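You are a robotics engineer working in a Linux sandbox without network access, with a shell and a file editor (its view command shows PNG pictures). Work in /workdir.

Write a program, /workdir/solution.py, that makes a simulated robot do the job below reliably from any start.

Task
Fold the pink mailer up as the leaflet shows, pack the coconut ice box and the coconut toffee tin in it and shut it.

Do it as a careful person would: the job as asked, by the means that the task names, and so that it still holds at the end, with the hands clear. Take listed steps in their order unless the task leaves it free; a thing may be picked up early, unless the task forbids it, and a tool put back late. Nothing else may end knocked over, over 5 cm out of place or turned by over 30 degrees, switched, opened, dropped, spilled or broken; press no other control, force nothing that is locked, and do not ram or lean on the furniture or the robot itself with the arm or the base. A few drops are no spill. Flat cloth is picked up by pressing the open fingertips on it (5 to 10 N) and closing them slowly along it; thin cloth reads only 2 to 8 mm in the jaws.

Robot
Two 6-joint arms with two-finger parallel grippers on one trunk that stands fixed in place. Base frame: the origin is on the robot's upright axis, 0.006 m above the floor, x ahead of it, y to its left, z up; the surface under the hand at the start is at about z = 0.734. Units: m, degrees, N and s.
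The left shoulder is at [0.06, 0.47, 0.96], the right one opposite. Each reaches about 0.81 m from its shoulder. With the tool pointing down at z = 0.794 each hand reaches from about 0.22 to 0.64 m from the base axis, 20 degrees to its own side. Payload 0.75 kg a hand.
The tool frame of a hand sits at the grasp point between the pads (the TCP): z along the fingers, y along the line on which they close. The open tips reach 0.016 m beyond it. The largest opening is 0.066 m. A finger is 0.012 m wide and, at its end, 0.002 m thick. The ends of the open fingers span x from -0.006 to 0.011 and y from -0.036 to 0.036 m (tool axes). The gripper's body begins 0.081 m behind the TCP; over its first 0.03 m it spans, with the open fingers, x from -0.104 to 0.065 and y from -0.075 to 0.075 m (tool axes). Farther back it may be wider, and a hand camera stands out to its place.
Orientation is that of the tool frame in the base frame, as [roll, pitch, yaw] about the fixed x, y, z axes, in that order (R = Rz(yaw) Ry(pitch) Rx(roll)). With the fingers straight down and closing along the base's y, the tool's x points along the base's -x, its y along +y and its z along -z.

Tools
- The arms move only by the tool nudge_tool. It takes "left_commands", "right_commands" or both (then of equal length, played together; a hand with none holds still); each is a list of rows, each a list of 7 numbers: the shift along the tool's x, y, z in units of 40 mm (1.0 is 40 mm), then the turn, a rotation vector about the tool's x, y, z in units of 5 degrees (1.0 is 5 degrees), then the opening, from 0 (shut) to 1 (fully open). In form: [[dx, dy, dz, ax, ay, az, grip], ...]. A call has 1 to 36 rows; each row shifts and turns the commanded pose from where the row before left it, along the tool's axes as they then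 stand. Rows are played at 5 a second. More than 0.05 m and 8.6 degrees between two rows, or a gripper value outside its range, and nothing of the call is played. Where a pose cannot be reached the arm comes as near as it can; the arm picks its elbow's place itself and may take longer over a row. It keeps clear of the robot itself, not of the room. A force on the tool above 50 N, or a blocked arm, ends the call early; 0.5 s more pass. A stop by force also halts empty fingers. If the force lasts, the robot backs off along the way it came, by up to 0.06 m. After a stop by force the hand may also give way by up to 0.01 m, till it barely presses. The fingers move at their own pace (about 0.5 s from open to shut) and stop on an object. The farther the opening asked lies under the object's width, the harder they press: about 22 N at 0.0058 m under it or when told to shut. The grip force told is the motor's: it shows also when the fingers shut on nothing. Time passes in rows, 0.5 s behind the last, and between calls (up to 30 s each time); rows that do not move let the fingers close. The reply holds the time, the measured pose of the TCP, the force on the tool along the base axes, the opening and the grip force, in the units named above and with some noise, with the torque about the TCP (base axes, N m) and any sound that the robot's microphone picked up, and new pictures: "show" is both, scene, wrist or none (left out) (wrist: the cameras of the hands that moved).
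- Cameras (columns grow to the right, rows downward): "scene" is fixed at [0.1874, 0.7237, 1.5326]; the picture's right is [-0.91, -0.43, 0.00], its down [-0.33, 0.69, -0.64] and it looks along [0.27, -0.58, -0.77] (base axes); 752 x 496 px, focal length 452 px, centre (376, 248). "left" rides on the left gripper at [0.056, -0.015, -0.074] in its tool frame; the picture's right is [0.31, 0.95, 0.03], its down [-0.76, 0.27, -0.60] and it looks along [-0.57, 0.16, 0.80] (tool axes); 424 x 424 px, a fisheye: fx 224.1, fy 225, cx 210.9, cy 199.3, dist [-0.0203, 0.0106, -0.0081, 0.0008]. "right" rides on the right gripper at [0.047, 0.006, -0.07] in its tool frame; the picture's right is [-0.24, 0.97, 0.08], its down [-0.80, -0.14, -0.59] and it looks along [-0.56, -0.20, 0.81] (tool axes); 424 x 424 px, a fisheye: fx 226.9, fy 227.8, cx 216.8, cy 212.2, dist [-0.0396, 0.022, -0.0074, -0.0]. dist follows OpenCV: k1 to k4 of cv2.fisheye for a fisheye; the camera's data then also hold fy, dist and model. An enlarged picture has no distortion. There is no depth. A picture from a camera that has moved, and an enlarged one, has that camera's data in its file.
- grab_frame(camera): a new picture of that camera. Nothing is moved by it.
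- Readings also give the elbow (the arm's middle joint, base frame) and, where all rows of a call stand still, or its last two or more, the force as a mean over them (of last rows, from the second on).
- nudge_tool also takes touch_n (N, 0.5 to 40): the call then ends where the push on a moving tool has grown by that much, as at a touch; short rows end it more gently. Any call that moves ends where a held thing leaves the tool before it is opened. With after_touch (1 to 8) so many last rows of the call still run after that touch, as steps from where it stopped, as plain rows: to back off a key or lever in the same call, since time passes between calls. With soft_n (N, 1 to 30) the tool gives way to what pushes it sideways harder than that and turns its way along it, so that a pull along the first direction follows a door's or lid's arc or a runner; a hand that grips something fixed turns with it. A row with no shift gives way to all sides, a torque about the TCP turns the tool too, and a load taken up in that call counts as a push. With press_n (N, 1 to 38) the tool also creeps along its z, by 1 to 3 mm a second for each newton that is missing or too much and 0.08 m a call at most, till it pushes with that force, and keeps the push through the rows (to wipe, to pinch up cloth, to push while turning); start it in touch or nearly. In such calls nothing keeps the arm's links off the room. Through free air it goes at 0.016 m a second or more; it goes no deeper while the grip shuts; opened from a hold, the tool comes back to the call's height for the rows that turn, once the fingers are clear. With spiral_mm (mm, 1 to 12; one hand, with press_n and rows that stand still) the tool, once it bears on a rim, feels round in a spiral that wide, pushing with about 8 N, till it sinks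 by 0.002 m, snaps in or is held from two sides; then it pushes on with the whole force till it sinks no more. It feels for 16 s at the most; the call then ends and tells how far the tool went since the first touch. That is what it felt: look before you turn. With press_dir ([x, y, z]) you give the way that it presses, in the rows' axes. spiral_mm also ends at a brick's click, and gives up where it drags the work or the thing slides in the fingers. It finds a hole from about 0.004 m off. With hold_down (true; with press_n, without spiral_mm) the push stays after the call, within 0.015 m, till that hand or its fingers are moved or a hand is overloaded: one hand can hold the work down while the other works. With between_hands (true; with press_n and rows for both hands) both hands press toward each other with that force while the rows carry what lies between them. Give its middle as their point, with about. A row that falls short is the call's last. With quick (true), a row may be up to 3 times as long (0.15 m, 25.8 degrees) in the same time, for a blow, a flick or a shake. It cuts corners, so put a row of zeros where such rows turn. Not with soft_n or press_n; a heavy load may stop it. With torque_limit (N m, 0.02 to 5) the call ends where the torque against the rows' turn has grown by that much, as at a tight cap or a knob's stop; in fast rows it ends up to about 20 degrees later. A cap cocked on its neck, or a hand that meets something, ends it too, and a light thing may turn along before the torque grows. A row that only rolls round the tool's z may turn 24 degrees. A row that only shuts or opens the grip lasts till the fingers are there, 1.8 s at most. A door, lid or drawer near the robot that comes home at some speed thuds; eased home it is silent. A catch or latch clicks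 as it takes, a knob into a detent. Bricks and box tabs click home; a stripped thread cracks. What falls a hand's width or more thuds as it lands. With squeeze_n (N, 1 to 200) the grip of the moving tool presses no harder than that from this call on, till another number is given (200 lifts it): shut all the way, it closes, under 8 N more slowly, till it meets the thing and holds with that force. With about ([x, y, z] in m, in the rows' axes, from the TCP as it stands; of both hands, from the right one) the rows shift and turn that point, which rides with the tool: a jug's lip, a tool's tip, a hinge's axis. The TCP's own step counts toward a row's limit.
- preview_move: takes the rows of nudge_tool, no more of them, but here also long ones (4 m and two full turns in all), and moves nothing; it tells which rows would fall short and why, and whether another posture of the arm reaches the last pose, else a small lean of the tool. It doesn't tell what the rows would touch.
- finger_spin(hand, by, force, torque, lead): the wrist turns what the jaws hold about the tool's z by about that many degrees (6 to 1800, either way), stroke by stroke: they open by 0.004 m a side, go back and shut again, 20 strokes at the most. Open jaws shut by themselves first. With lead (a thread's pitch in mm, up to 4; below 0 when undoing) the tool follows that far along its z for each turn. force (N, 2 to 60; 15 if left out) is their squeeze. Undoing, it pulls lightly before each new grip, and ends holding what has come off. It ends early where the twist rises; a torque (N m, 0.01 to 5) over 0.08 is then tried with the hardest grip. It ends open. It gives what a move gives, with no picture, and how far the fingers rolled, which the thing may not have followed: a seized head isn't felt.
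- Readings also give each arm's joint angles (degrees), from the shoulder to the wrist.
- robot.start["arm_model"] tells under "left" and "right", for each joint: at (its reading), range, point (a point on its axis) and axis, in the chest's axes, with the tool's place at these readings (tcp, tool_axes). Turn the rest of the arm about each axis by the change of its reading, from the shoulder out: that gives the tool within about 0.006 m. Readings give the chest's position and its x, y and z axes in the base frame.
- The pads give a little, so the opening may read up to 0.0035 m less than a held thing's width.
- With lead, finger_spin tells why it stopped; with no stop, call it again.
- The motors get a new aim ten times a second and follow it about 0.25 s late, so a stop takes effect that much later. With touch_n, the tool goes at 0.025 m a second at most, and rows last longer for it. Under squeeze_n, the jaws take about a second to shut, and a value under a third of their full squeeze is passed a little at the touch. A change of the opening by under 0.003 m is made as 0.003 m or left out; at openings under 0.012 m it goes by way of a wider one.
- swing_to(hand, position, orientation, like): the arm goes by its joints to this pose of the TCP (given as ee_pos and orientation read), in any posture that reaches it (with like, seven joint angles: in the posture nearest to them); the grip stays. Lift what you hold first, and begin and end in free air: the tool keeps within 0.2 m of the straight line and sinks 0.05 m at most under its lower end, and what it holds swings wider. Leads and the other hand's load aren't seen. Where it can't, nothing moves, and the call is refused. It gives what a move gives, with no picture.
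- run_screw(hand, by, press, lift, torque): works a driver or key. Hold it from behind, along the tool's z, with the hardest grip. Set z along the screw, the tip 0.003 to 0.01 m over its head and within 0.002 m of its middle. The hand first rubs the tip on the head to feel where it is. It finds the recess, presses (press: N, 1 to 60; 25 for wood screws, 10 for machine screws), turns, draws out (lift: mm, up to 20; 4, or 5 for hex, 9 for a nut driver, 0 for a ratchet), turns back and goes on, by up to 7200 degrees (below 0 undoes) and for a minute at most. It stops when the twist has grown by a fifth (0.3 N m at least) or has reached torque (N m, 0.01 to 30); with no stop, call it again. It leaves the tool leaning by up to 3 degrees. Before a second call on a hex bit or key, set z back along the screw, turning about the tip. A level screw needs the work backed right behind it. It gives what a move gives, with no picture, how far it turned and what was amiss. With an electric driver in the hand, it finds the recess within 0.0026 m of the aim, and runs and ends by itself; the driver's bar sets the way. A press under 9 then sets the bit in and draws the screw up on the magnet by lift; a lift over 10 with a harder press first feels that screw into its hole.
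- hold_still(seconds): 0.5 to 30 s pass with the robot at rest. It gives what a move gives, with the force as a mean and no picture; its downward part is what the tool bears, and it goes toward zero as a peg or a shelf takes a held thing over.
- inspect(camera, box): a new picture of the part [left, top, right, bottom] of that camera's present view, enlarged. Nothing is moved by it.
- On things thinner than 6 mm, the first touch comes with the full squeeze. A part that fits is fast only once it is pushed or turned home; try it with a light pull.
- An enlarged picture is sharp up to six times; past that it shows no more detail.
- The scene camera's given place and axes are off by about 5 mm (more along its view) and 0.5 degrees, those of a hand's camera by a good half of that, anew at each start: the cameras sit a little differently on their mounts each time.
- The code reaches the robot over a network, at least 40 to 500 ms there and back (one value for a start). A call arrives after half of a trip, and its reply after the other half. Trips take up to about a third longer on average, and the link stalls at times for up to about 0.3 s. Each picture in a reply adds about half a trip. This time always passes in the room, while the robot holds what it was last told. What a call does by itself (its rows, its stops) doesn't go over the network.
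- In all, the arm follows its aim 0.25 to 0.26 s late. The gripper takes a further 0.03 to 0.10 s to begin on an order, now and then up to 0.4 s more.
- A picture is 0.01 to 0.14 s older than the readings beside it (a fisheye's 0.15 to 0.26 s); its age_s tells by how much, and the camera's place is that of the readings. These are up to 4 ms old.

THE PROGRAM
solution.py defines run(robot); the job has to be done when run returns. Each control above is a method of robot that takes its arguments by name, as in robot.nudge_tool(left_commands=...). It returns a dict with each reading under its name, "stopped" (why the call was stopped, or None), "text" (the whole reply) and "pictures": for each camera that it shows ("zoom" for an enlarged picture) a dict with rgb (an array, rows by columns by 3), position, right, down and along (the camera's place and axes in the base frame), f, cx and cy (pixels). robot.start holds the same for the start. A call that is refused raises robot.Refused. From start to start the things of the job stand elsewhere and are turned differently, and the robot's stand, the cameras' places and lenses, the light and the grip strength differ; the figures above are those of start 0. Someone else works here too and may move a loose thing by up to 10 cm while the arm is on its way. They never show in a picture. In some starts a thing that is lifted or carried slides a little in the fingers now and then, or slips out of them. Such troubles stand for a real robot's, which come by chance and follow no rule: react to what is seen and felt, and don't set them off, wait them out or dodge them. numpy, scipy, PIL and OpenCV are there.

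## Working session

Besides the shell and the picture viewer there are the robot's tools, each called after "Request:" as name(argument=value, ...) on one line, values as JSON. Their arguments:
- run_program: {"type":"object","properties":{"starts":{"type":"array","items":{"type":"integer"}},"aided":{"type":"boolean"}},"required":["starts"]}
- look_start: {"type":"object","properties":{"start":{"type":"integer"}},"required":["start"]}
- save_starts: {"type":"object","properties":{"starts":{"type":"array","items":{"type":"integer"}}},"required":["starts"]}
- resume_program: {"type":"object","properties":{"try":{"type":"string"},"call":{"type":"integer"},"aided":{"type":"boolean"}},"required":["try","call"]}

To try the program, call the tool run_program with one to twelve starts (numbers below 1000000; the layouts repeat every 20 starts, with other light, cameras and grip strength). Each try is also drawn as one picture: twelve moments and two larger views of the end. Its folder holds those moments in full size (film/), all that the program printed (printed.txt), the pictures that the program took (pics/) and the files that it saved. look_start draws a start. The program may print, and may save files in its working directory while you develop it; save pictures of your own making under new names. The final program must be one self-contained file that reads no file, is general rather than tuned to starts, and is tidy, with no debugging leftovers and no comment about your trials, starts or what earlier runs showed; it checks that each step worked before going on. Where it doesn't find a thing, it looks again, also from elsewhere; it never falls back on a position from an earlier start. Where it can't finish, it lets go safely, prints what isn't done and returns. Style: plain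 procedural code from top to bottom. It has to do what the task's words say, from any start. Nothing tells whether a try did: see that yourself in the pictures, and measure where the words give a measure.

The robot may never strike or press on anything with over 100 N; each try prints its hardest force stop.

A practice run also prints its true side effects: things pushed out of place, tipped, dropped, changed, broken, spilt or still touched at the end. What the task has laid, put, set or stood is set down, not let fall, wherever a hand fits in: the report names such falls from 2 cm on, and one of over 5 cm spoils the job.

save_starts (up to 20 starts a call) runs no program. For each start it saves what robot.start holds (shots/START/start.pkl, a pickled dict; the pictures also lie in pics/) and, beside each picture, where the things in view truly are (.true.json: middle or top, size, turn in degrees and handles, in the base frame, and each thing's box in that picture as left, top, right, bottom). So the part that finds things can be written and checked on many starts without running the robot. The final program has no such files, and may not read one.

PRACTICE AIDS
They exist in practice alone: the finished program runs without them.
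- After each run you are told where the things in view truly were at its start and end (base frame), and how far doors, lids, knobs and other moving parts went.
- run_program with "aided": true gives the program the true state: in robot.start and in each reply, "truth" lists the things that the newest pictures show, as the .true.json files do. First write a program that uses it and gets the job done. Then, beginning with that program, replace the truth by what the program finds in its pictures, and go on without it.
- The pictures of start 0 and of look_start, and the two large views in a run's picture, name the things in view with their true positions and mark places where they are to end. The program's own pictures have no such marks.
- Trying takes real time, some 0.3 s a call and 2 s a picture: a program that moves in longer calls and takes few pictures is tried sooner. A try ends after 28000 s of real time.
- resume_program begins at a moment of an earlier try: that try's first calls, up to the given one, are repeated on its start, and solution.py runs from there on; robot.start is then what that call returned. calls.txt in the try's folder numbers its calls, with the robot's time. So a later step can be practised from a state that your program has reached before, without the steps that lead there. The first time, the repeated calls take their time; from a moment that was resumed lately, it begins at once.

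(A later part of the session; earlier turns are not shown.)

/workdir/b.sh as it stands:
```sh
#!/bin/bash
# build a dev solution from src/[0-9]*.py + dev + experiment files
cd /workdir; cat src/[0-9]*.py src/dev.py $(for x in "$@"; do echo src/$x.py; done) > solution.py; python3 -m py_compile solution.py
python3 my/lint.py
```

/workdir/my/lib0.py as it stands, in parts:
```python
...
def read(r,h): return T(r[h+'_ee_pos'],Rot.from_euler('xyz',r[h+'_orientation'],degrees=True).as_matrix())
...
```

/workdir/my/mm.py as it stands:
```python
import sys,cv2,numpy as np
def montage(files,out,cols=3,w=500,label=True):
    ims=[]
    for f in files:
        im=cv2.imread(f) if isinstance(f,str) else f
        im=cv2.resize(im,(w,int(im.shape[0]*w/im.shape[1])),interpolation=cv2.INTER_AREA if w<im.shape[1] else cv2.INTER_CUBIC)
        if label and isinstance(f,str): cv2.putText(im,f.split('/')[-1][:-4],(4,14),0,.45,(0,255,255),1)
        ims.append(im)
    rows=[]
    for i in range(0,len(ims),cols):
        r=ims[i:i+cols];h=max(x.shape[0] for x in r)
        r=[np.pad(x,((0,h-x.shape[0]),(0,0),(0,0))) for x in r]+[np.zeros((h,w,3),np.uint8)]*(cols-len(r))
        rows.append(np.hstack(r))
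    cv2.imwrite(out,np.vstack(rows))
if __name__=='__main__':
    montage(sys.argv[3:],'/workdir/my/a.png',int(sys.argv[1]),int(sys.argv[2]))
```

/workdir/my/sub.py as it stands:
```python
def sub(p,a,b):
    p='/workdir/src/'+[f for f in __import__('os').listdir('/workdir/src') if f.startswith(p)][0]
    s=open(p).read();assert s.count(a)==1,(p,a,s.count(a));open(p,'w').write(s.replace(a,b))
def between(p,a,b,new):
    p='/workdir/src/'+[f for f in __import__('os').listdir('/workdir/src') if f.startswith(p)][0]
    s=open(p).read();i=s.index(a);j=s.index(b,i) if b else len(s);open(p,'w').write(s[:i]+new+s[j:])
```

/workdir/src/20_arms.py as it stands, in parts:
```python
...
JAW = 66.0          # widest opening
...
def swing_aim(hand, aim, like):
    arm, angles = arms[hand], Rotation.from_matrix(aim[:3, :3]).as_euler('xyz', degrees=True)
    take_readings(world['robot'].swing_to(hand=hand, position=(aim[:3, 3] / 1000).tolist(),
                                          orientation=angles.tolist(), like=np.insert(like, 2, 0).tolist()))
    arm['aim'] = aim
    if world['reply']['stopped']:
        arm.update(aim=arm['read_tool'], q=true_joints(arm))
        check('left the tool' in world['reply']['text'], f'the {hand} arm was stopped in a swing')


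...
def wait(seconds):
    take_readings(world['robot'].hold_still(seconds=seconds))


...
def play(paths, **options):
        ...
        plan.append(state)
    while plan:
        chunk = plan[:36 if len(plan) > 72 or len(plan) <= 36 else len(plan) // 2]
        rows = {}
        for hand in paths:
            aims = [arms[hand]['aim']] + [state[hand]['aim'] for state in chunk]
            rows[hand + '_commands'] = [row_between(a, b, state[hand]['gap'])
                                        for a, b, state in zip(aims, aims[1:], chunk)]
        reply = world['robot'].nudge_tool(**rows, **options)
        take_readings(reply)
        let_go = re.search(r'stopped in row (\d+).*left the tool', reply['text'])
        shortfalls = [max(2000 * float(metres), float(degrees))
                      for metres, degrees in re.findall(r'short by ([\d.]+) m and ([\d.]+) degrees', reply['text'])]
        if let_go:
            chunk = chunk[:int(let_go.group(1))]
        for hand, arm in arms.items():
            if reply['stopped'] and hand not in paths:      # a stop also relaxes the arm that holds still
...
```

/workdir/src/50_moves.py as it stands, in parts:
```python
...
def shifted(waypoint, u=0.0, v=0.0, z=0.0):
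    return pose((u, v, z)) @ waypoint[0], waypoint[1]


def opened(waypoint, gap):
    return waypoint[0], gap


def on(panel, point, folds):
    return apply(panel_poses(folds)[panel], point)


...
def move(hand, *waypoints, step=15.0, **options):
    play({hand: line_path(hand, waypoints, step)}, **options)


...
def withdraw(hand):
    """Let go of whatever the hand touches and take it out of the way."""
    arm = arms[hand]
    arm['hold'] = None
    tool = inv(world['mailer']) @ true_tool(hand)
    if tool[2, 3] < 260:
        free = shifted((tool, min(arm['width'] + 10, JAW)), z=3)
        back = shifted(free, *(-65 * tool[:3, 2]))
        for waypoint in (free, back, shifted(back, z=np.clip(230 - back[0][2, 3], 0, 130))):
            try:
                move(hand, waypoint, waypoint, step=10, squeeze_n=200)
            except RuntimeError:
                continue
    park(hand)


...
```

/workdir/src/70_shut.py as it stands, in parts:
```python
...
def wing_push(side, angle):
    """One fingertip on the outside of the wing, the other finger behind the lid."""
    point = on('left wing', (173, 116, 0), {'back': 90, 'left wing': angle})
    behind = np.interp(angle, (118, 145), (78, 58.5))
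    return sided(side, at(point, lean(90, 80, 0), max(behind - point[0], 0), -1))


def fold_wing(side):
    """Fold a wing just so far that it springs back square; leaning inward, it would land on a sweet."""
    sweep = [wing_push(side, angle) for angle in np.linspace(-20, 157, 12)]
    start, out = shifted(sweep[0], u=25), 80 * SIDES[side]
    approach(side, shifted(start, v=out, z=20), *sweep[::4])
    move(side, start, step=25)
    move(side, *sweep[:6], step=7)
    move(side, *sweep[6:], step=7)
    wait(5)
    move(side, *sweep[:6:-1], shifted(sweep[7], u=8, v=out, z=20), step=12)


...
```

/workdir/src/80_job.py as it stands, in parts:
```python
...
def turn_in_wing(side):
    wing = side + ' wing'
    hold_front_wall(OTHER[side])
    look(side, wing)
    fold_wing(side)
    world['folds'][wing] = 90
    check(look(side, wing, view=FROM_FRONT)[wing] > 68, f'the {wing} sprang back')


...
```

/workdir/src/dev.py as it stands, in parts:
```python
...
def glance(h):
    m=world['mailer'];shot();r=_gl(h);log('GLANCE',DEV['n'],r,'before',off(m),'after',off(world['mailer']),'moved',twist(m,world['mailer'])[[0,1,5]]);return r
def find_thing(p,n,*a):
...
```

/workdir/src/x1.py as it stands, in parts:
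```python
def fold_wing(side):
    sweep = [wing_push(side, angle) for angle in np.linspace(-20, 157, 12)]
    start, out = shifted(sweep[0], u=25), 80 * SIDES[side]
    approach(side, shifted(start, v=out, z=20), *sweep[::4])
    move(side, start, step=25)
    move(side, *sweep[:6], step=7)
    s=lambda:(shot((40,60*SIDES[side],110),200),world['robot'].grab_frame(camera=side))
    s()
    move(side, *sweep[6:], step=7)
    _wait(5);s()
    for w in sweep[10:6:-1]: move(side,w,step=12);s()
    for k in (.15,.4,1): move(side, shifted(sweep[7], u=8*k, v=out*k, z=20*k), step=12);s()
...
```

Request:
resume_program(try="070_start60", call=465, aided=true)

```text
start 60: the program ran to its end; ended at 869 s after 47 calls; force stops 0; side effects: gift front is still touched; picture: runs/076_start60/film.png
truly, at the start (base frame, m): pink mailer middle [0.351, 0.272, 0.735], turned -67.0 degrees; coconut ice box middle [0.534, -0.185, 0.747], turned -163.0 degrees; pink mailer inside top [0.355, 0.274, 0.736], turned -67.0 degrees; coconut toffee tin middle [0.523, -0.086, 0.748], turned -93.0 degrees; pink mailer left back ear middle [0.389, 0.403, 0.735], turned to 0.0 degrees (shut 90.0, open 0.0); pink mailer back wall middle [0.432, 0.307, 0.735], turned to -0.0 degrees (shut 90.0, open 0.0); pink mailer left lid wing middle [0.474, 0.429, 0.735], turned to 0.0 degrees (shut 90.0, open 0.0); pink mailer left outer wall middle [0.306, 0.378, 0.735], turned to -0.0 degrees (shut 90.0, open 0.0); pink mailer lid middle [0.511, 0.341, 0.735], turned to -0.0 degrees (shut 90.0, open 0.0); pink mailer left wall top middle [0.292, 0.41, 0.735], turned to 0.0 degrees (shut 90.0, open 0.0); pink mailer left inner wall middle [0.279, 0.442, 0.735], turned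 to 0.0 degrees (shut 90.0, open 0.0); pink mailer right back ear middle [0.472, 0.21, 0.735], turned to 0.0 degrees (shut 90.0, open 0.0); pink mailer right lid wing middle [0.549, 0.253, 0.735], turned to 0.0 degrees (shut 90.0, open 0.0); pink mailer left front ear middle [0.23, 0.335, 0.735], turned to -0.0 degrees (shut 90.0, open 0.0); pink mailer tuck flap middle [0.587, 0.373, 0.735], turned to -0.0 degrees (shut 90.0, open 0.0); pink mailer front wall middle [0.27, 0.238, 0.735], turned to 0.0 degrees (shut 90.0, open 0.0)
truly, at the end (base frame, m): pink mailer middle [0.389, 0.083, 0.735], turned -84.0 degrees; coconut ice box middle [0.39, 0.116, 0.746], turned -170.0 degrees; pink mailer inside top [0.393, 0.084, 0.737], turned -84.0 degrees; coconut toffee tin middle [0.395, 0.05, 0.747], turned 174.0 degrees; pink mailer left front ear middle [0.349, 0.159, 0.765], turned to 89.5 degrees (shut 90.0, open 0.0); pink mailer front wall middle [0.333, 0.077, 0.766], turned to 89.5 degrees (shut 90.0, open 0.0); pink mailer left wall top middle [0.38, 0.163, 0.798], turned to 92.8 degrees (shut 90.0, open 0.0); pink mailer left inner wall middle [0.381, 0.159, 0.767], turned to 86.6 degrees (shut 90.0, open 0.0); pink mailer left outer wall middle [0.38, 0.166, 0.767], turned to 89.6 degrees (shut 90.0, open 0.0); pink mailer left back ear middle [0.412, 0.166, 0.765], turned to 89.5 degrees (shut 90.0, open 0.0); pink mailer back wall middle [0.445, 0.089, 0.767], turned to 89.8 degrees (shut 90.0, open 0.0); pink mailer right front ear middle [0.366, 0.0, 0.765], turned to 89.5 degrees (shut 90.0, open 0.0); pink mailer tuck flap middle [0.425, 0.087, 0.923], turned to 57.8 degrees (shut 90.0, open 0.0); pink mailer right inner wall middle [0.397, 0.007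, 0.767], turned to 86.6 degrees (shut 90.0, open 0.0); pink mailer lid middle [0.447, 0.089, 0.853], turned to -1.1 degrees (shut 90.0, open 0.0); pink mailer right wall top middle [0.398, 0.003, 0.798], turned to 92.7 degrees (shut 90.0, open 0.0)
truly, parts that move: pink mailer left back ear turns from 90 (shut) to 0 (open) degrees: 0 at the start, -37.3 to 162 on the way, 89.5 at the end; pink mailer back wall turns from 90 (shut) to 0 (open) degrees: -0 at the start, -0.2 to 147.1 on the way, 89.8 at the end; pink mailer left lid wing turns from 90 (shut) to 0 (open) degrees: 0 at the start, 0 to 0 on the way, 0 at the end; pink mailer left outer wall turns from 90 (shut) to 0 (open) degrees: -0 at the start, -0 to 90.4 on the way, 89.6 at the end; pink mailer lid turns from 90 (shut) to 0 (open) degrees: -0 at the start, -1.9 to 2.2 on the way, -1.1 at the end; pink mailer left wall top turns from 90 (shut) to 0 (open) degrees: 0 at the start, -0.1 to 99.2 on the way, 92.8 at the end; pink mailer left inner wall turns from 90 (shut) to 0 (open) degrees: 0 at the start, -0.1 to 113.1 on the way, 86.6 at the end; pink mailer right back ear turns from 90 (shut) to 0 (open) degrees: 0 at the start, -26 to 158.2 on the way, 89.5 at the end
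```

```bash
cd /workdir && grep -E 'fold_wing|  T |LOOK' runs/076*/log.txt | sed -E 's/  */ /g; s/ (front|back|L[FB]E|R[FB]E|L[OTI]|R[OTI]|tuck)=[0-9-]+//g; s/\[[^[]*\]$//' | cut -c1-130; ./P 076_start60 470 505 5 300
```

```text
 T 468 ([0.387, 0.082, 0.735], 5.0, 0)
LOOK 468 [393.8 81.3 4.4] moved [0.6 0. 0.1] off [ 1.4 1.5 -0.5] 94 0.73 RW=-1
LOOK 471 [393.5 81.1 4.5] moved [ 0.3 -0.1 0.2] off [ 1.1 1.3 -0.4] 115 0.81 lid=1 RW=-1
475 836s fold_wing r [ 100.4 -112.9 118. ] err [-0.6 0.2 -0.5] F [-6 -3 2] w5.3 
476 838s fold_wing r [ 48.7 -95.3 118. ] err [ 3.2 -3.9 -1.1] F [-4 -5 2] w58.5 
 T 477 ([0.388, 0.083, 0.735], 6.0, 0) lid=2 RW=54
479 842s fold_wing r [ 48.3 -33. 118. ] err [ 6. -5. 0.] F [-3 -6 2] w18.5 
 T 481 ([0.391, 0.086, 0.735], 9.0, 0) lid=1 RW=155
483 848s fold_wing r [ 44.7 -39.7 118. ] err [ 1.3 0.1 -2.3] F [6 4 0] w34.2 
 T 484 ([0.39, 0.085, 0.735], 7.0, 0) lid=-1 RW=136
 T 485 ([0.39, 0.084, 0.735], 7.0, 0) lid=-1 RW=138
486 850s fold_wing r [ 46.5 -48.9 118. ] err [0.5 0.1 0.7] F [ 5 3 -4] w53.2 
 T 487 ([0.39, 0.084, 0.735], 7.0, 0) lid=-2 RW=120
489 851s fold_wing r [ 46.4 -60. 118. ] err [ 0.7 -0.2 1.1] F [ 6 3 -4] w63.3 
 T 490 ([0.39, 0.084, 0.735], 7.0, 0) lid=-1 RW=107
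492 852s fold_wing r [ 45.5 -72. 118. ] err [ 0.7 -0. 0.7] F [ 5 5 -4] w63.3 
 T 493 ([0.389, 0.084, 0.735], 7.0, 0) lid=-1 RW=92
495 854s fold_wing r [ 46.6 -84. 121. ] err [ 1.4 -0.4 0.6] F [ 5 3 -3] w63.3 
 T 496 ([0.389, 0.084, 0.735], 7.0, 0) lid=-1 RW=90
498 855s fold_wing r [ 48.7 -104. 126. ] err [ 1.7 -0.4 0.4] F [ 5 3 -4] w63.3 
 T 499 ([0.389, 0.084, 0.735], 6.0, 0) lid=-1 RW=90
501 857s fold_wing r [ 53.5 -152. 138. ] err [1.1 0.1 1.4] F [ 6 2 -3] w63.3 
 T 502 ([0.389, 0.084, 0.735], 6.0, 0) lid=-1 RW=90
 T 509 ([0.389, 0.083, 0.735], 6.0, 0) lid=-1
LOOK 509 [395.1 80.9 6.1] moved [ 1.6 -0.2 1.7] off [0.8 0.2 0.3] 103 0.74 RW=100
LOOK 512 [395.2 81.7 6.3] moved [1.7 0.6 1.9] off [0.9 1. 0.5] 107 0.78 lid=-1 RW=88
[477, 481, 484, 487, 490, 493, 496, 499, 502]
```

View /workdir/my/a.png

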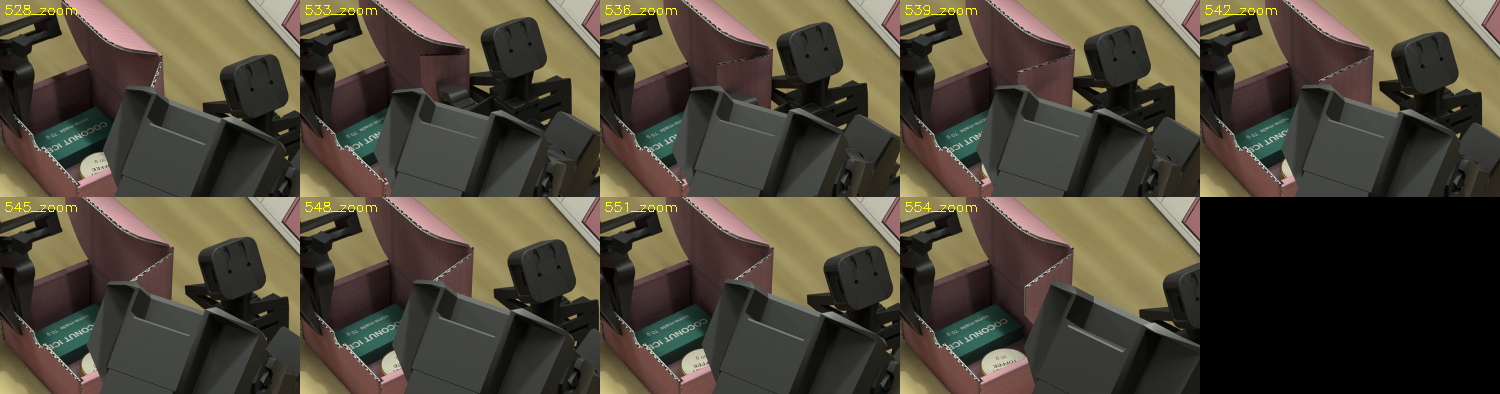

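```bash
cd /workdir; ls runs/075_start76/pics | grep png | tail -30 | tr '\n' ' '; awk '{print $1,$2,$4}' runs/075_start76/calls.txt | sed -n '435,500p' | sed 's/nudge_tool/N/;s/swing_to/S/;s/hold_still/H/;s/grab_frame/G/' | tr '\n' ';'
```

```text
438_right.png 442_right.png 452_right.png 463_right.png 466_right.png 469_left.png 476_right.png 491_right.png 494_right.png 509_right.png 513_right.png 519_left.png 534_left.png 538_right.png 545_left.png 565_right.png 568_right.png 571_right.png 574_right.png 577_right.png 585_right.png 588_right.png 591_right.png 594_right.png 597_right.png 604_right.png 607_right.png 610_right.png 613_right.png 616_right.png 435 795.3 N;436 797.2 S;437 800.3 S;438 802.1 S;439 803.5 N;440 804.5 H;441 804.6 G;442 806.0 S;443 807.1 H;444 807.1 G;445 809.5 S;446 812.1 S;447 814.2 S;448 815.6 N;449 818.5 N;450 821.5 N;451 827.0 H;452 830.3 N;453 832.2 S;454 835.5 S;455 837.6 S;456 838.6 N;457 839.7 H;458 839.8 G;459 842.4 N;460 843.8 S;461 844.9 H;462 845.0 G;463 847.7 S;464 849.1 N;465 851.7 N;466 853.5 S;467 854.6 H;468 854.7 G;469 857.1 S;470 859.8 S;471 861.7 S;472 863.1 N;473 865.9 N;474 868.9 N;475 874.5 H;476 877.7 N;477 879.4 S;478 883.1 S;479 885.0 S;480 886.0 N;481 887.1 H;482 887.2 G;483 889.8 N;484 891.8 S;485 892.9 H;486 893.0 G;487 895.9 S;488 897.7 N;489 899.1 N;490 900.5 N;491 902.0 S;492 903.1 H;493 903.2 G;494 905.5 S;495 907.1 N;496 910.5 N;497 914.9 N;498 916.6 N;499 918.6 N;500 921.3 N;
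```

```bash
cd /workdir && python3 my/mm.py 4 370 runs/075_start76/pics/{491_right,494_right,509_right,534_left}.png
```

```text
(no output)
```

View /workdir/my/a.png

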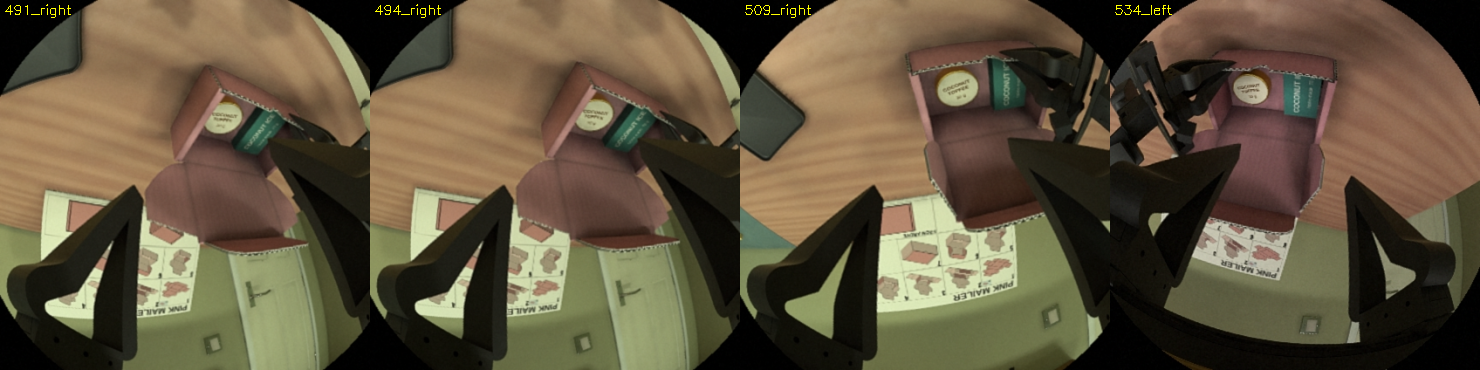

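```bash
cd /workdir && python3 - <<'E'
exec(open('/workdir/my/sub.py').read())
sub('70','''    """One fingertip on the outside of the wing, the other finger behind the lid."""
    point = on('left wing', (173, 116, 0), {'back': 90, 'left wing': angle})
''','''    """One fingertip on the outside of the wing, lifting it over the side wall; the other finger behind the lid."""
    point = on('left wing', (np.interp(angle, (0, 80), (167, 179)), 112, 0), {'back': 90, 'left wing': angle})
''')
sub('70','''    move(side, *sweep[:6:-1], shifted(sweep[7], u=8, v=out, z=20), step=12)
''','''    move(side, *sweep[:5:-1], step=4)      # let back quickly, it would swing out beyond square
    move(side, shifted(sweep[6], u=8, v=out, z=20), step=20)
''')
sub('80',"[wing] > 68,","[wing] > 79,")
sub('50','''        free = shifted((tool, min(arm['width'] + 10, JAW)), z=3)
        back = shifted(free, *(-65 * tool[:3, 2]))
        for waypoint in (free, back,''','''        free = shifted((tool, JAW), z=3)
        eased, back = opened(free, min(arm['width'] + 10, JAW)), shifted(free, *(-65 * tool[:3, 2]))
        for waypoint in (eased, free, back,''')
E
sed -i "s/^SHOTS=.*/SHOTS={'fold_wing'}/; s/m=world\['mailer'\];shot();r=_gl(h)/m=world['mailer'];r=_gl(h)/" src/dev.py; ./b.sh
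```

```text
(no output)
```

Request:
run_program(starts=[74,75,76,80], aided=true)

```text
start 74: the program ran to its end; ended at 1043 s after 548 calls; force stops 0; side effects: none; picture: runs/077_start74/film.png
truly, at the start (base frame, m): pink mailer middle [0.315, 0.001, 0.735], turned -109.0 degrees; coconut ice box middle [0.423, -0.36, 0.747], turned -121.0 degrees; pink mailer inside top [0.319, 0.0, 0.736], turned -109.0 degrees; coconut toffee tin middle [0.377, -0.316, 0.747], turned -34.0 degrees; pink mailer back wall middle [0.398, -0.028, 0.735], turned to -0.0 degrees (shut 90.0, open 0.0); pink mailer right back ear middle [0.362, -0.126, 0.735], turned to 0.0 degrees (shut 90.0, open 0.0); pink mailer left back ear middle [0.432, 0.072, 0.735], turned to 0.0 degrees (shut 90.0, open 0.0); pink mailer right outer wall middle [0.277, -0.107, 0.735], turned to -0.0 degrees (shut 90.0, open 0.0); pink mailer left outer wall middle [0.353, 0.11, 0.735], turned to -0.0 degrees (shut 90.0, open 0.0); pink mailer front wall middle [0.232, 0.031, 0.735], turned to 0.0 degrees (shut 90.0, open 0.0); pink mailer lid middle [0.48, -0.057, 0.735], turned to -0.0 degrees (shut 90.0, open 0.0); pink mailer right wall top middle [0.265, -0.14, 0.735], turned to 0.0 degrees (shut 90.0, open 0.0); pink mailer left wall top middle [0.365, 0.143, 0.735], turned to 0.0 degrees (shut 90.0, open 0.0); pink mailer right front ear middle [0.198, -0.069, 0.735], turned to -0.0 degrees (shut 90.0, open 0.0); pink mailer left front ear middle [0.268, 0.129, 0.735], turned to -0.0 degrees (shut 90.0, open 0.0); pink mailer right lid wing middle [0.448, -0.147, 0.735], turned to 0.0 degrees (shut 90.0, open 0.0)
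truly, at the end (base frame, m): pink mailer middle [0.391, 0.079, 0.735], turned -85.0 degrees; coconut ice box middle [0.393, 0.113, 0.746], turned 9.0 degrees; pink mailer inside top [0.395, 0.08, 0.736], turned -85.0 degrees; coconut toffee tin middle [0.397, 0.053, 0.746], turned -6.0 degrees; black sweets tray middle [0.407, -0.341, 0.739], turned -102.0 degrees; pink mailer left wall top middle [0.384, 0.159, 0.798], turned to 89.8 degrees (shut 90.0, open 0.0); pink mailer left outer wall middle [0.384, 0.162, 0.766], turned to 89.6 degrees (shut 90.0, open 0.0); pink mailer left lid wing middle [0.386, 0.151, 0.772], turned to 90.2 degrees (shut 90.0, open 0.0)
truly, parts that move: pink mailer back wall turns from 90 (shut) to 0 (open) degrees: -0 at the start, -0.2 to 149.6 on the way, 91 at the end; pink mailer right back ear turns from 90 (shut) to 0 (open) degrees: 0 at the start, -34.5 to 159.9 on the way, 89.5 at the end; pink mailer left back ear turns from 90 (shut) to 0 (open) degrees: 0 at the start, -38.8 to 157.8 on the way, 89.5 at the end; pink mailer right outer wall turns from 90 (shut) to 0 (open) degrees: -0 at the start, -2.2 to 90.5 on the way, 89.6 at the end; pink mailer left outer wall turns from 90 (shut) to 0 (open) degrees: -0 at the start, -0 to 90.4 on the way, 89.6 at the end; pink mailer front wall turns from 90 (shut) to 0 (open) degrees: 0 at the start, 0 to 149.8 on the way, 89.4 at the end; pink mailer lid turns from 90 (shut) to 0 (open) degrees: -0 at the start, -1.1 to 91.4 on the way, 91.4 at the end; pink mailer right wall top turns from 90 (shut) to 0 (open) degrees: 0 at the start, 0 to 98.8 on the way, 89.8 at the end
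The mailer is folded, packed and shut.

start 75: the program ran to its end; ended at 1043 s after 575 calls; force stops 0; side effects: none; picture: runs/077_start75/film.png
truly, at the start (base frame, m): pink mailer middle [0.343, 0.15, 0.743], turned -91.0 degrees; coconut ice box middle [0.406, -0.207, 0.755], turned -69.0 degrees; pink mailer inside top [0.347, 0.15, 0.745], turned -91.0 degrees; coconut toffee tin middle [0.499, -0.217, 0.755], turned 11.0 degrees; pink mailer back wall middle [0.431, 0.148, 0.743], turned to -0.0 degrees (shut 90.0, open 0.0); pink mailer left outer wall middle [0.345, 0.265, 0.743], turned to -0.0 degrees (shut 90.0, open 0.0); pink mailer left back ear middle [0.431, 0.253, 0.743], turned to 0.0 degrees (shut 90.0, open 0.0); pink mailer left wall top middle [0.345, 0.299, 0.743], turned to 0.0 degrees (shut 90.0, open 0.0); pink mailer front wall middle [0.255, 0.151, 0.743], turned to 0.0 degrees (shut 90.0, open 0.0); pink mailer left front ear middle [0.258, 0.256, 0.743], turned to -0.0 degrees (shut 90.0, open 0.0); pink mailer left inner wall middle [0.346, 0.334, 0.743], turned to 0.0 degrees (shut 90.0, open 0.0); pink mailer lid middle [0.517, 0.147, 0.743], turned to -0.0 degrees (shut 90.0, open 0.0); pink mailer right outer wall middle [0.341, 0.035, 0.743], turned to -0.0 degrees (shut 90.0, open 0.0); pink mailer right back ear middle [0.428, 0.043, 0.743], turned to 0.0 degrees (shut 90.0, open 0.0); pink mailer left lid wing middle [0.519, 0.242, 0.743], turned to 0.0 degrees (shut 90.0, open 0.0); pink mailer right front ear middle [0.255, 0.046, 0.743], turned to -0.0 degrees (shut 90.0, open 0.0)
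truly, at the end (base frame, m): pink mailer middle [0.404, 0.09, 0.743], turned -83.0 degrees; coconut ice box middle [0.405, 0.122, 0.754], turned -170.0 degrees; pink mailer inside top [0.408, 0.091, 0.745], turned -83.0 degrees; coconut toffee tin middle [0.409, 0.063, 0.754], turned 41.0 degrees; pink mailer left wall top middle [0.394, 0.17, 0.807], turned to 88.3 degrees (shut 90.0, open 0.0); black sweets tray middle [0.451, -0.225, 0.748], turned 87.0 degrees; pink mailer left outer wall middle [0.394, 0.173, 0.775], turned to 89.6 degrees (shut 90.0, open 0.0); pink mailer left lid wing middle [0.396, 0.162, 0.781], turned to 90.5 degrees (shut 90.0, open 0.0); pink mailer left inner wall middle [0.395, 0.166, 0.776], turned to 91.0 degrees (shut 90.0, open 0.0)
truly, parts that move: pink mailer back wall turns from 90 (shut) to 0 (open) degrees: -0 at the start, -0.2 to 148.8 on the way, 91.1 at the end; pink mailer left outer wall turns from 90 (shut) to 0 (open) degrees: -0 at the start, -0 to 90.4 on the way, 89.6 at the end; pink mailer left back ear turns from 90 (shut) to 0 (open) degrees: 0 at the start, -38.7 to 160.3 on the way, 89.5 at the end; pink mailer left wall top turns from 90 (shut) to 0 (open) degrees: 0 at the start, -0.1 to 98.3 on the way, 88.3 at the end; pink mailer front wall turns from 90 (shut) to 0 (open) degrees: 0 at the start, 0 to 149.9 on the way, 89.3 at the end; pink mailer left front ear turns from 90 (shut) to 0 (open) degrees: -0 at the start, -41 to 161.4 on the way, 89.5 at the end; pink mailer left inner wall turns from 90 (shut) to 0 (open) degrees: 0 at the start, -0.1 to 110.5 on the way, 91 at the end; pink mailer lid turns from 90 (shut) to 0 (open) degrees: -0 at the start, -0.8 to 91.2 on the way, 91.2 at the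 end
Trouble at "fold the right wing in": the right wing sprang back.
The mailer is folded, packed and shut.

start 76: the program ran to its end; ended at 1000 s after 565 calls; force stops 0; side effects: none; picture: runs/077_start76/film.png
truly, at the start (base frame, m): pink mailer middle [0.362, 0.114, 0.744], turned -97.0 degrees; coconut ice box middle [0.368, -0.241, 0.757], turned -92.0 degrees; pink mailer inside top [0.366, 0.114, 0.746], turned -97.0 degrees; coconut toffee tin middle [0.271, -0.255, 0.756], turned -99.0 degrees; black sweets tray middle [0.328, -0.245, 0.749], turned -70.0 degrees; pink mailer right inner wall middle [0.341, -0.069, 0.744], turned to 0.0 degrees (shut 90.0, open 0.0); pink mailer right wall top middle [0.345, -0.035, 0.744], turned to 0.0 degrees (shut 90.0, open 0.0); pink mailer right outer wall middle [0.349, 0.0, 0.744], turned to -0.0 degrees (shut 90.0, open 0.0); pink mailer right back ear middle [0.436, 0.0, 0.744], turned to 0.0 degrees (shut 90.0, open 0.0); pink mailer front wall middle [0.275, 0.124, 0.744], turned to 0.0 degrees (shut 90.0, open 0.0); pink mailer right front ear middle [0.264, 0.02, 0.744], turned to -0.0 degrees (shut 90.0, open 0.0); pink mailer right lid wing middle [0.525, -0.001, 0.744], turned to 0.0 degrees (shut 90.0, open 0.0); pink mailer left front ear middle [0.289, 0.229, 0.744], turned to -0.0 degrees (shut 90.0, open 0.0); pink mailer left outer wall middle [0.376, 0.228, 0.744], turned to -0.0 degrees (shut 90.0, open 0.0); pink mailer back wall middle [0.45, 0.104, 0.744], turned to -0.0 degrees (shut 90.0, open 0.0); pink mailer left wall top middle [0.38, 0.263, 0.744], turned to 0.0 degrees (shut 90.0, open 0.0)
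truly, at the end (base frame, m): pink mailer middle [0.39, 0.08, 0.744], turned -86.0 degrees; coconut ice box middle [0.39, 0.122, 0.756], turned -170.0 degrees; pink mailer inside top [0.394, 0.08, 0.746], turned -86.0 degrees; coconut toffee tin middle [0.395, 0.05, 0.755], turned -43.0 degrees; pink mailer left wall top middle [0.384, 0.16, 0.807], turned to 90.1 degrees (shut 90.0, open 0.0); black sweets tray middle [0.328, -0.245, 0.749], turned -70.0 degrees; pink mailer left outer wall middle [0.384, 0.163, 0.776], turned to 89.6 degrees (shut 90.0, open 0.0); pink mailer left lid wing middle [0.386, 0.152, 0.782], turned to 89.6 degrees (shut 90.0, open 0.0)
truly, parts that move: pink mailer right inner wall turns from 90 (shut) to 0 (open) degrees: 0 at the start, -0.1 to 111.2 on the way, 89.4 at the end; pink mailer right wall top turns from 90 (shut) to 0 (open) degrees: 0 at the start, 0 to 91.2 on the way, 90 at the end; pink mailer right outer wall turns from 90 (shut) to 0 (open) degrees: -0 at the start, -0.2 to 90.5 on the way, 89.6 at the end; pink mailer right back ear turns from 90 (shut) to 0 (open) degrees: 0 at the start, -22.4 to 156 on the way, 89.5 at the end; pink mailer front wall turns from 90 (shut) to 0 (open) degrees: 0 at the start, 0 to 145.5 on the way, 89.3 at the end; pink mailer right front ear turns from 90 (shut) to 0 (open) degrees: -0 at the start, -20.5 to 160.7 on the way, 89.5 at the end; pink mailer right lid wing turns from 90 (shut) to 0 (open) degrees: 0 at the start, -12.7 to 150.9 on the way, 89 at the end; pink mailer left front ear turns from 90 (shut) to 0 (open) degrees: -0 at the start, -36.3 to 161 on the way, 89.5 at the end
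Trouble at "pack the coconut toffee tin": the toffee tin is not in the jaws.
The mailer is folded, packed and shut.

start 80: the program ran to its end; ended at 1040 s after 591 calls; force stops 0; side effects: none; picture: runs/077_start80/film.png
truly, at the start (base frame, m): pink mailer middle [0.351, 0.272, 0.735], turned -67.0 degrees; coconut ice box middle [0.534, -0.185, 0.747], turned -163.0 degrees; pink mailer inside top [0.355, 0.274, 0.736], turned -67.0 degrees; coconut toffee tin middle [0.523, -0.086, 0.748], turned -93.0 degrees; pink mailer left back ear middle [0.389, 0.403, 0.735], turned to 0.0 degrees (shut 90.0, open 0.0); pink mailer back wall middle [0.432, 0.307, 0.735], turned to -0.0 degrees (shut 90.0, open 0.0); pink mailer left outer wall middle [0.306, 0.378, 0.735], turned to -0.0 degrees (shut 90.0, open 0.0); pink mailer left wall top middle [0.292, 0.41, 0.735], turned to 0.0 degrees (shut 90.0, open 0.0); pink mailer left lid wing middle [0.474, 0.429, 0.735], turned to 0.0 degrees (shut 90.0, open 0.0); pink mailer lid middle [0.511, 0.341, 0.735], turned to -0.0 degrees (shut 90.0, open 0.0); pink mailer left inner wall middle [0.279, 0.442, 0.735], turned to 0.0 degrees (shut 90.0, open 0.0); pink mailer left front ear middle [0.23, 0.335, 0.735], turned to -0.0 degrees (shut 90.0, open 0.0); pink mailer front wall middle [0.27, 0.238, 0.735], turned to 0.0 degrees (shut 90.0, open 0.0); pink mailer right back ear middle [0.472, 0.21, 0.735], turned to 0.0 degrees (shut 90.0, open 0.0); pink mailer right outer wall middle [0.396, 0.167, 0.735], turned to -0.0 degrees (shut 90.0, open 0.0); pink mailer right lid wing middle [0.549, 0.253, 0.735], turned to 0.0 degrees (shut 90.0, open 0.0)
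truly, at the end (base frame, m): pink mailer middle [0.395, 0.093, 0.735], turned -83.0 degrees; coconut ice box middle [0.395, 0.125, 0.746], turned -169.0 degrees; pink mailer inside top [0.399, 0.094, 0.736], turned -83.0 degrees; coconut toffee tin middle [0.399, 0.06, 0.747], turned 174.0 degrees; pink mailer left wall top middle [0.385, 0.173, 0.798], turned to 91.6 degrees (shut 90.0, open 0.0); pink mailer left outer wall middle [0.385, 0.176, 0.767], turned to 89.6 degrees (shut 90.0, open 0.0); pink mailer left lid wing middle [0.388, 0.165, 0.773], turned to 89.2 degrees (shut 90.0, open 0.0); pink mailer left inner wall middle [0.386, 0.169, 0.767], turned to 87.8 degrees (shut 90.0, open 0.0)
truly, parts that move: pink mailer left back ear turns from 90 (shut) to 0 (open) degrees: 0 at the start, -38.5 to 161.4 on the way, 89.5 at the end; pink mailer back wall turns from 90 (shut) to 0 (open) degrees: -0 at the start, -0.2 to 148.3 on the way, 91 at the end; pink mailer left outer wall turns from 90 (shut) to 0 (open) degrees: -0 at the start, -0 to 90.4 on the way, 89.6 at the end; pink mailer left wall top turns from 90 (shut) to 0 (open) degrees: 0 at the start, 0 to 99.2 on the way, 91.6 at the end; pink mailer left lid wing turns from 90 (shut) to 0 (open) degrees: 0 at the start, 0 to 153.1 on the way, 89.2 at the end; pink mailer lid turns from 90 (shut) to 0 (open) degrees: -0 at the start, -1.1 to 91.4 on the way, 91.3 at the end; pink mailer left inner wall turns from 90 (shut) to 0 (open) degrees: 0 at the start, 0 to 110.9 on the way, 87.8 at the end; pink mailer left front ear turns from 90 (shut) to 0 (open) degrees: -0 at the start, -40.6 to 160.4 on the way, 89.5 at the end
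Trouble at "fold the right wing in": the right wing sprang back.
The mailer is folded, packed and shut.
```

```bash
cd /workdir && ./W 077; ./S 077; cat src/70_shut.py
```

```text
077 74 RW 40 151 89 v87 89 95 98 97 89 | LW 45 154 90 v100 90
077 75 RW 42 130 76 v75 76 v90 76 151 89 v100 89 92 96 95 89 | LW 51 152 153 90 v89 90
077 76 RW 25 151 88 v87 88 93 94 95 88 89 | LW 39 153 90 v89 90
077 80 RW 31 116 68 v66 68 v60 68 153 89 v88 89 95 96 99 98 89 | LW 52 152 153 89 v87 89 v90 89
== 077_start74 ['0.69'] {'shift_blank': 3} roll 6 looks 49 3 ice 3.5 29.1 3 tin 2.2 -27.  
== 077_start75 ['0.93'] {'fold_wing': 3} roll 6 looks 49 0 ice 6.7 29.8 2 tin 2.5 -30.9  
   TROUBLE 467 RuntimeError('the right wing sprang back') ['turn_in_wing', 'check']
== 077_start76 ['0.68'] {'shift_blank': 0, 'lift_ear': 4, 'grip_sweet': 3} roll 4 looks 48 0 ice 4.8 32.8 5 tin 0.9 -31.5  
   TROUBLE 408 RuntimeError('the toffee tin is not in the jaws') ['pack', 'move_sweet', 'grip_sweet', 'check']
== 077_start80 ['0.84'] {'fold_wing': 3} roll 4 looks 53 6 ice 3.8 31. 3 tin -0.6 -33.8  
   TROUBLE 475 RuntimeError('the right wing sprang back') ['turn_in_wing', 'check']
# ---------------------------------------------------------------- shutting

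def tuck_grip(side, angle, gap=0.0, v=46):
    flat = at((256, v, BOARD / 2), lean(90, 90, 90), gap)
    return sided(side, carried(flat, 'tuck', {'back': 89, 'tuck': angle}))


def crease_tuck(side):
    bend = [tuck_grip(side, angle) for angle in (0, 20, 40, 60, 80, 100, 118)]
    approach(side, tuck_grip(side, 0, 50, 150), *bend)
    move(side, tuck_grip(side, 0, 50, 80), step=25)
    move(side, tuck_grip(side, 0, 50), bend[0], step=10)
    move(side, *bend, step=6)
    move(side, *bend[:3:-1], tuck_grip(side, 62), step=6)
    move(side, tuck_grip(side, 62, 20), tuck_grip(side, 62, 20), tuck_grip(side, 62, 20, 170), step=20)


def wing_push(side, angle):
    """One fingertip on the outside of the wing, lifting it over the side wall; the other finger behind the lid."""
    point = on('left wing', (np.interp(angle, (0, 80), (167, 179)), 112, 0), {'back': 90, 'left wing': angle})
    behind = np.interp(angle, (118, 145), (78, 58.5))
    return sided(side, at(point, lean(90, 80, 0), max(behind - point[0], 0), -1))


def fold_wing(side):
    """Fold a wing just so far that it springs back square; leaning inward, it would land on a sweet."""
    sweep = [wing_push(side, angle) for angle in np.linspace(-20, 157, 12)]
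    start, out = shifted(sweep[0], u=25), 80 * SIDES[side]
    approach(side, shifted(start, v=out, z=20), *sweep[::4])
    move(side, start, step=25)
    move(side, *sweep[:6], step=7)
    move(side, *sweep[6:], step=7)
    wait(5)
    move(side, *sweep[:5:-1], step=4)      # let back quickly, it would swing out beyond square
    move(side, shifted(sweep[6], u=8, v=out, z=20), step=20)


def wall_top(side, z=67):
    return sided(side, at((0, 81, z), side_axes(38, 0)))


def pin_box(side):
    approach(side, shifted(wall_top(side, 110), v=70 * SIDES[side]), wall_top(side))
    move(side, wall_top(side, 77))
    move(side, wall_top(side, 66), step=3)
    play({side: pressing(side, (0, 0, -10), 0)})


def unpin_box(side):
    move(side, wall_top(side), wall_top(side, 80), shifted(wall_top(side, 120), v=90 * SIDES[side]))


def roof(lid, tuck, reach, forward, slack=0.0):
    """One fingertip on the outside of the tuck flap, the other finger on the back of the lid."""
    point = on('tuck', (229.7 + reach, 0, 0), {'back': 90, 'lid': lid, 'tuck': tuck})
    gap = (reach * sin(tuck) + 1.5 - 1.5 * cos(tuck)) / cos(lid - forward)
    return at(point, lean(180, forward, 0), gap + slack, -1)


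def lid_top(lid, forward):
    return at(on('lid', (202, 0, 0), {'back': 90, 'lid': lid}), lean(180, forward, 0), JAW, 1)


def shut_lid(hand, lid):
    """Pinch the tuck flap toward the lid, lead it in behind the front wall and press the lid home."""
    down = [roof(lid, tuck, reach, 0.55 * lid, slack) for tuck, reach, slack in
            ((40, 52, 30), (70, 44, 23), (90, 42, 22), (108, 42, 20), (108, 42, 2))]
    over = [roof(*key) for key in ((10, 109, 41, 5), (20, 112, 40, 10), (30, 116, 39, 16), (40, 121, 38, 22),
                                   (55, 127, 37, 33), (71, 121, 32, 41)) if key[0] > lid]
    home = [lid_top(70, 25), lid_top(80, 25), lid_top(91, 20)]
    approach(hand, shifted(down[0], u=-30, v=110 * SIDES[hand], z=25), *down, *over, *home)
    move(hand, shifted(down[0], z=15), step=25)
    move(hand, *down, step=7)
    move(hand, *over[:-1], step=7)
    move(hand, over[-1], step=5)
    check(missed(hand, over[-1])[2] < 8, 'the tuck flap does not go in')
    move(hand, *home, step=5)
    play({hand: pressing(hand, (0, 0, -10), JAW)})
    wait(10)
    short = missed(hand, home[-1])[2]
    move(hand, home[-1], shifted(home[-1], z=15), step=3)
    move(hand, shifted(home[-1], z=70), shifted(home[-1], v=150 * SIDES[hand], z=90), step=25)
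    check(short < 1.5, 'the lid does not go home')
```

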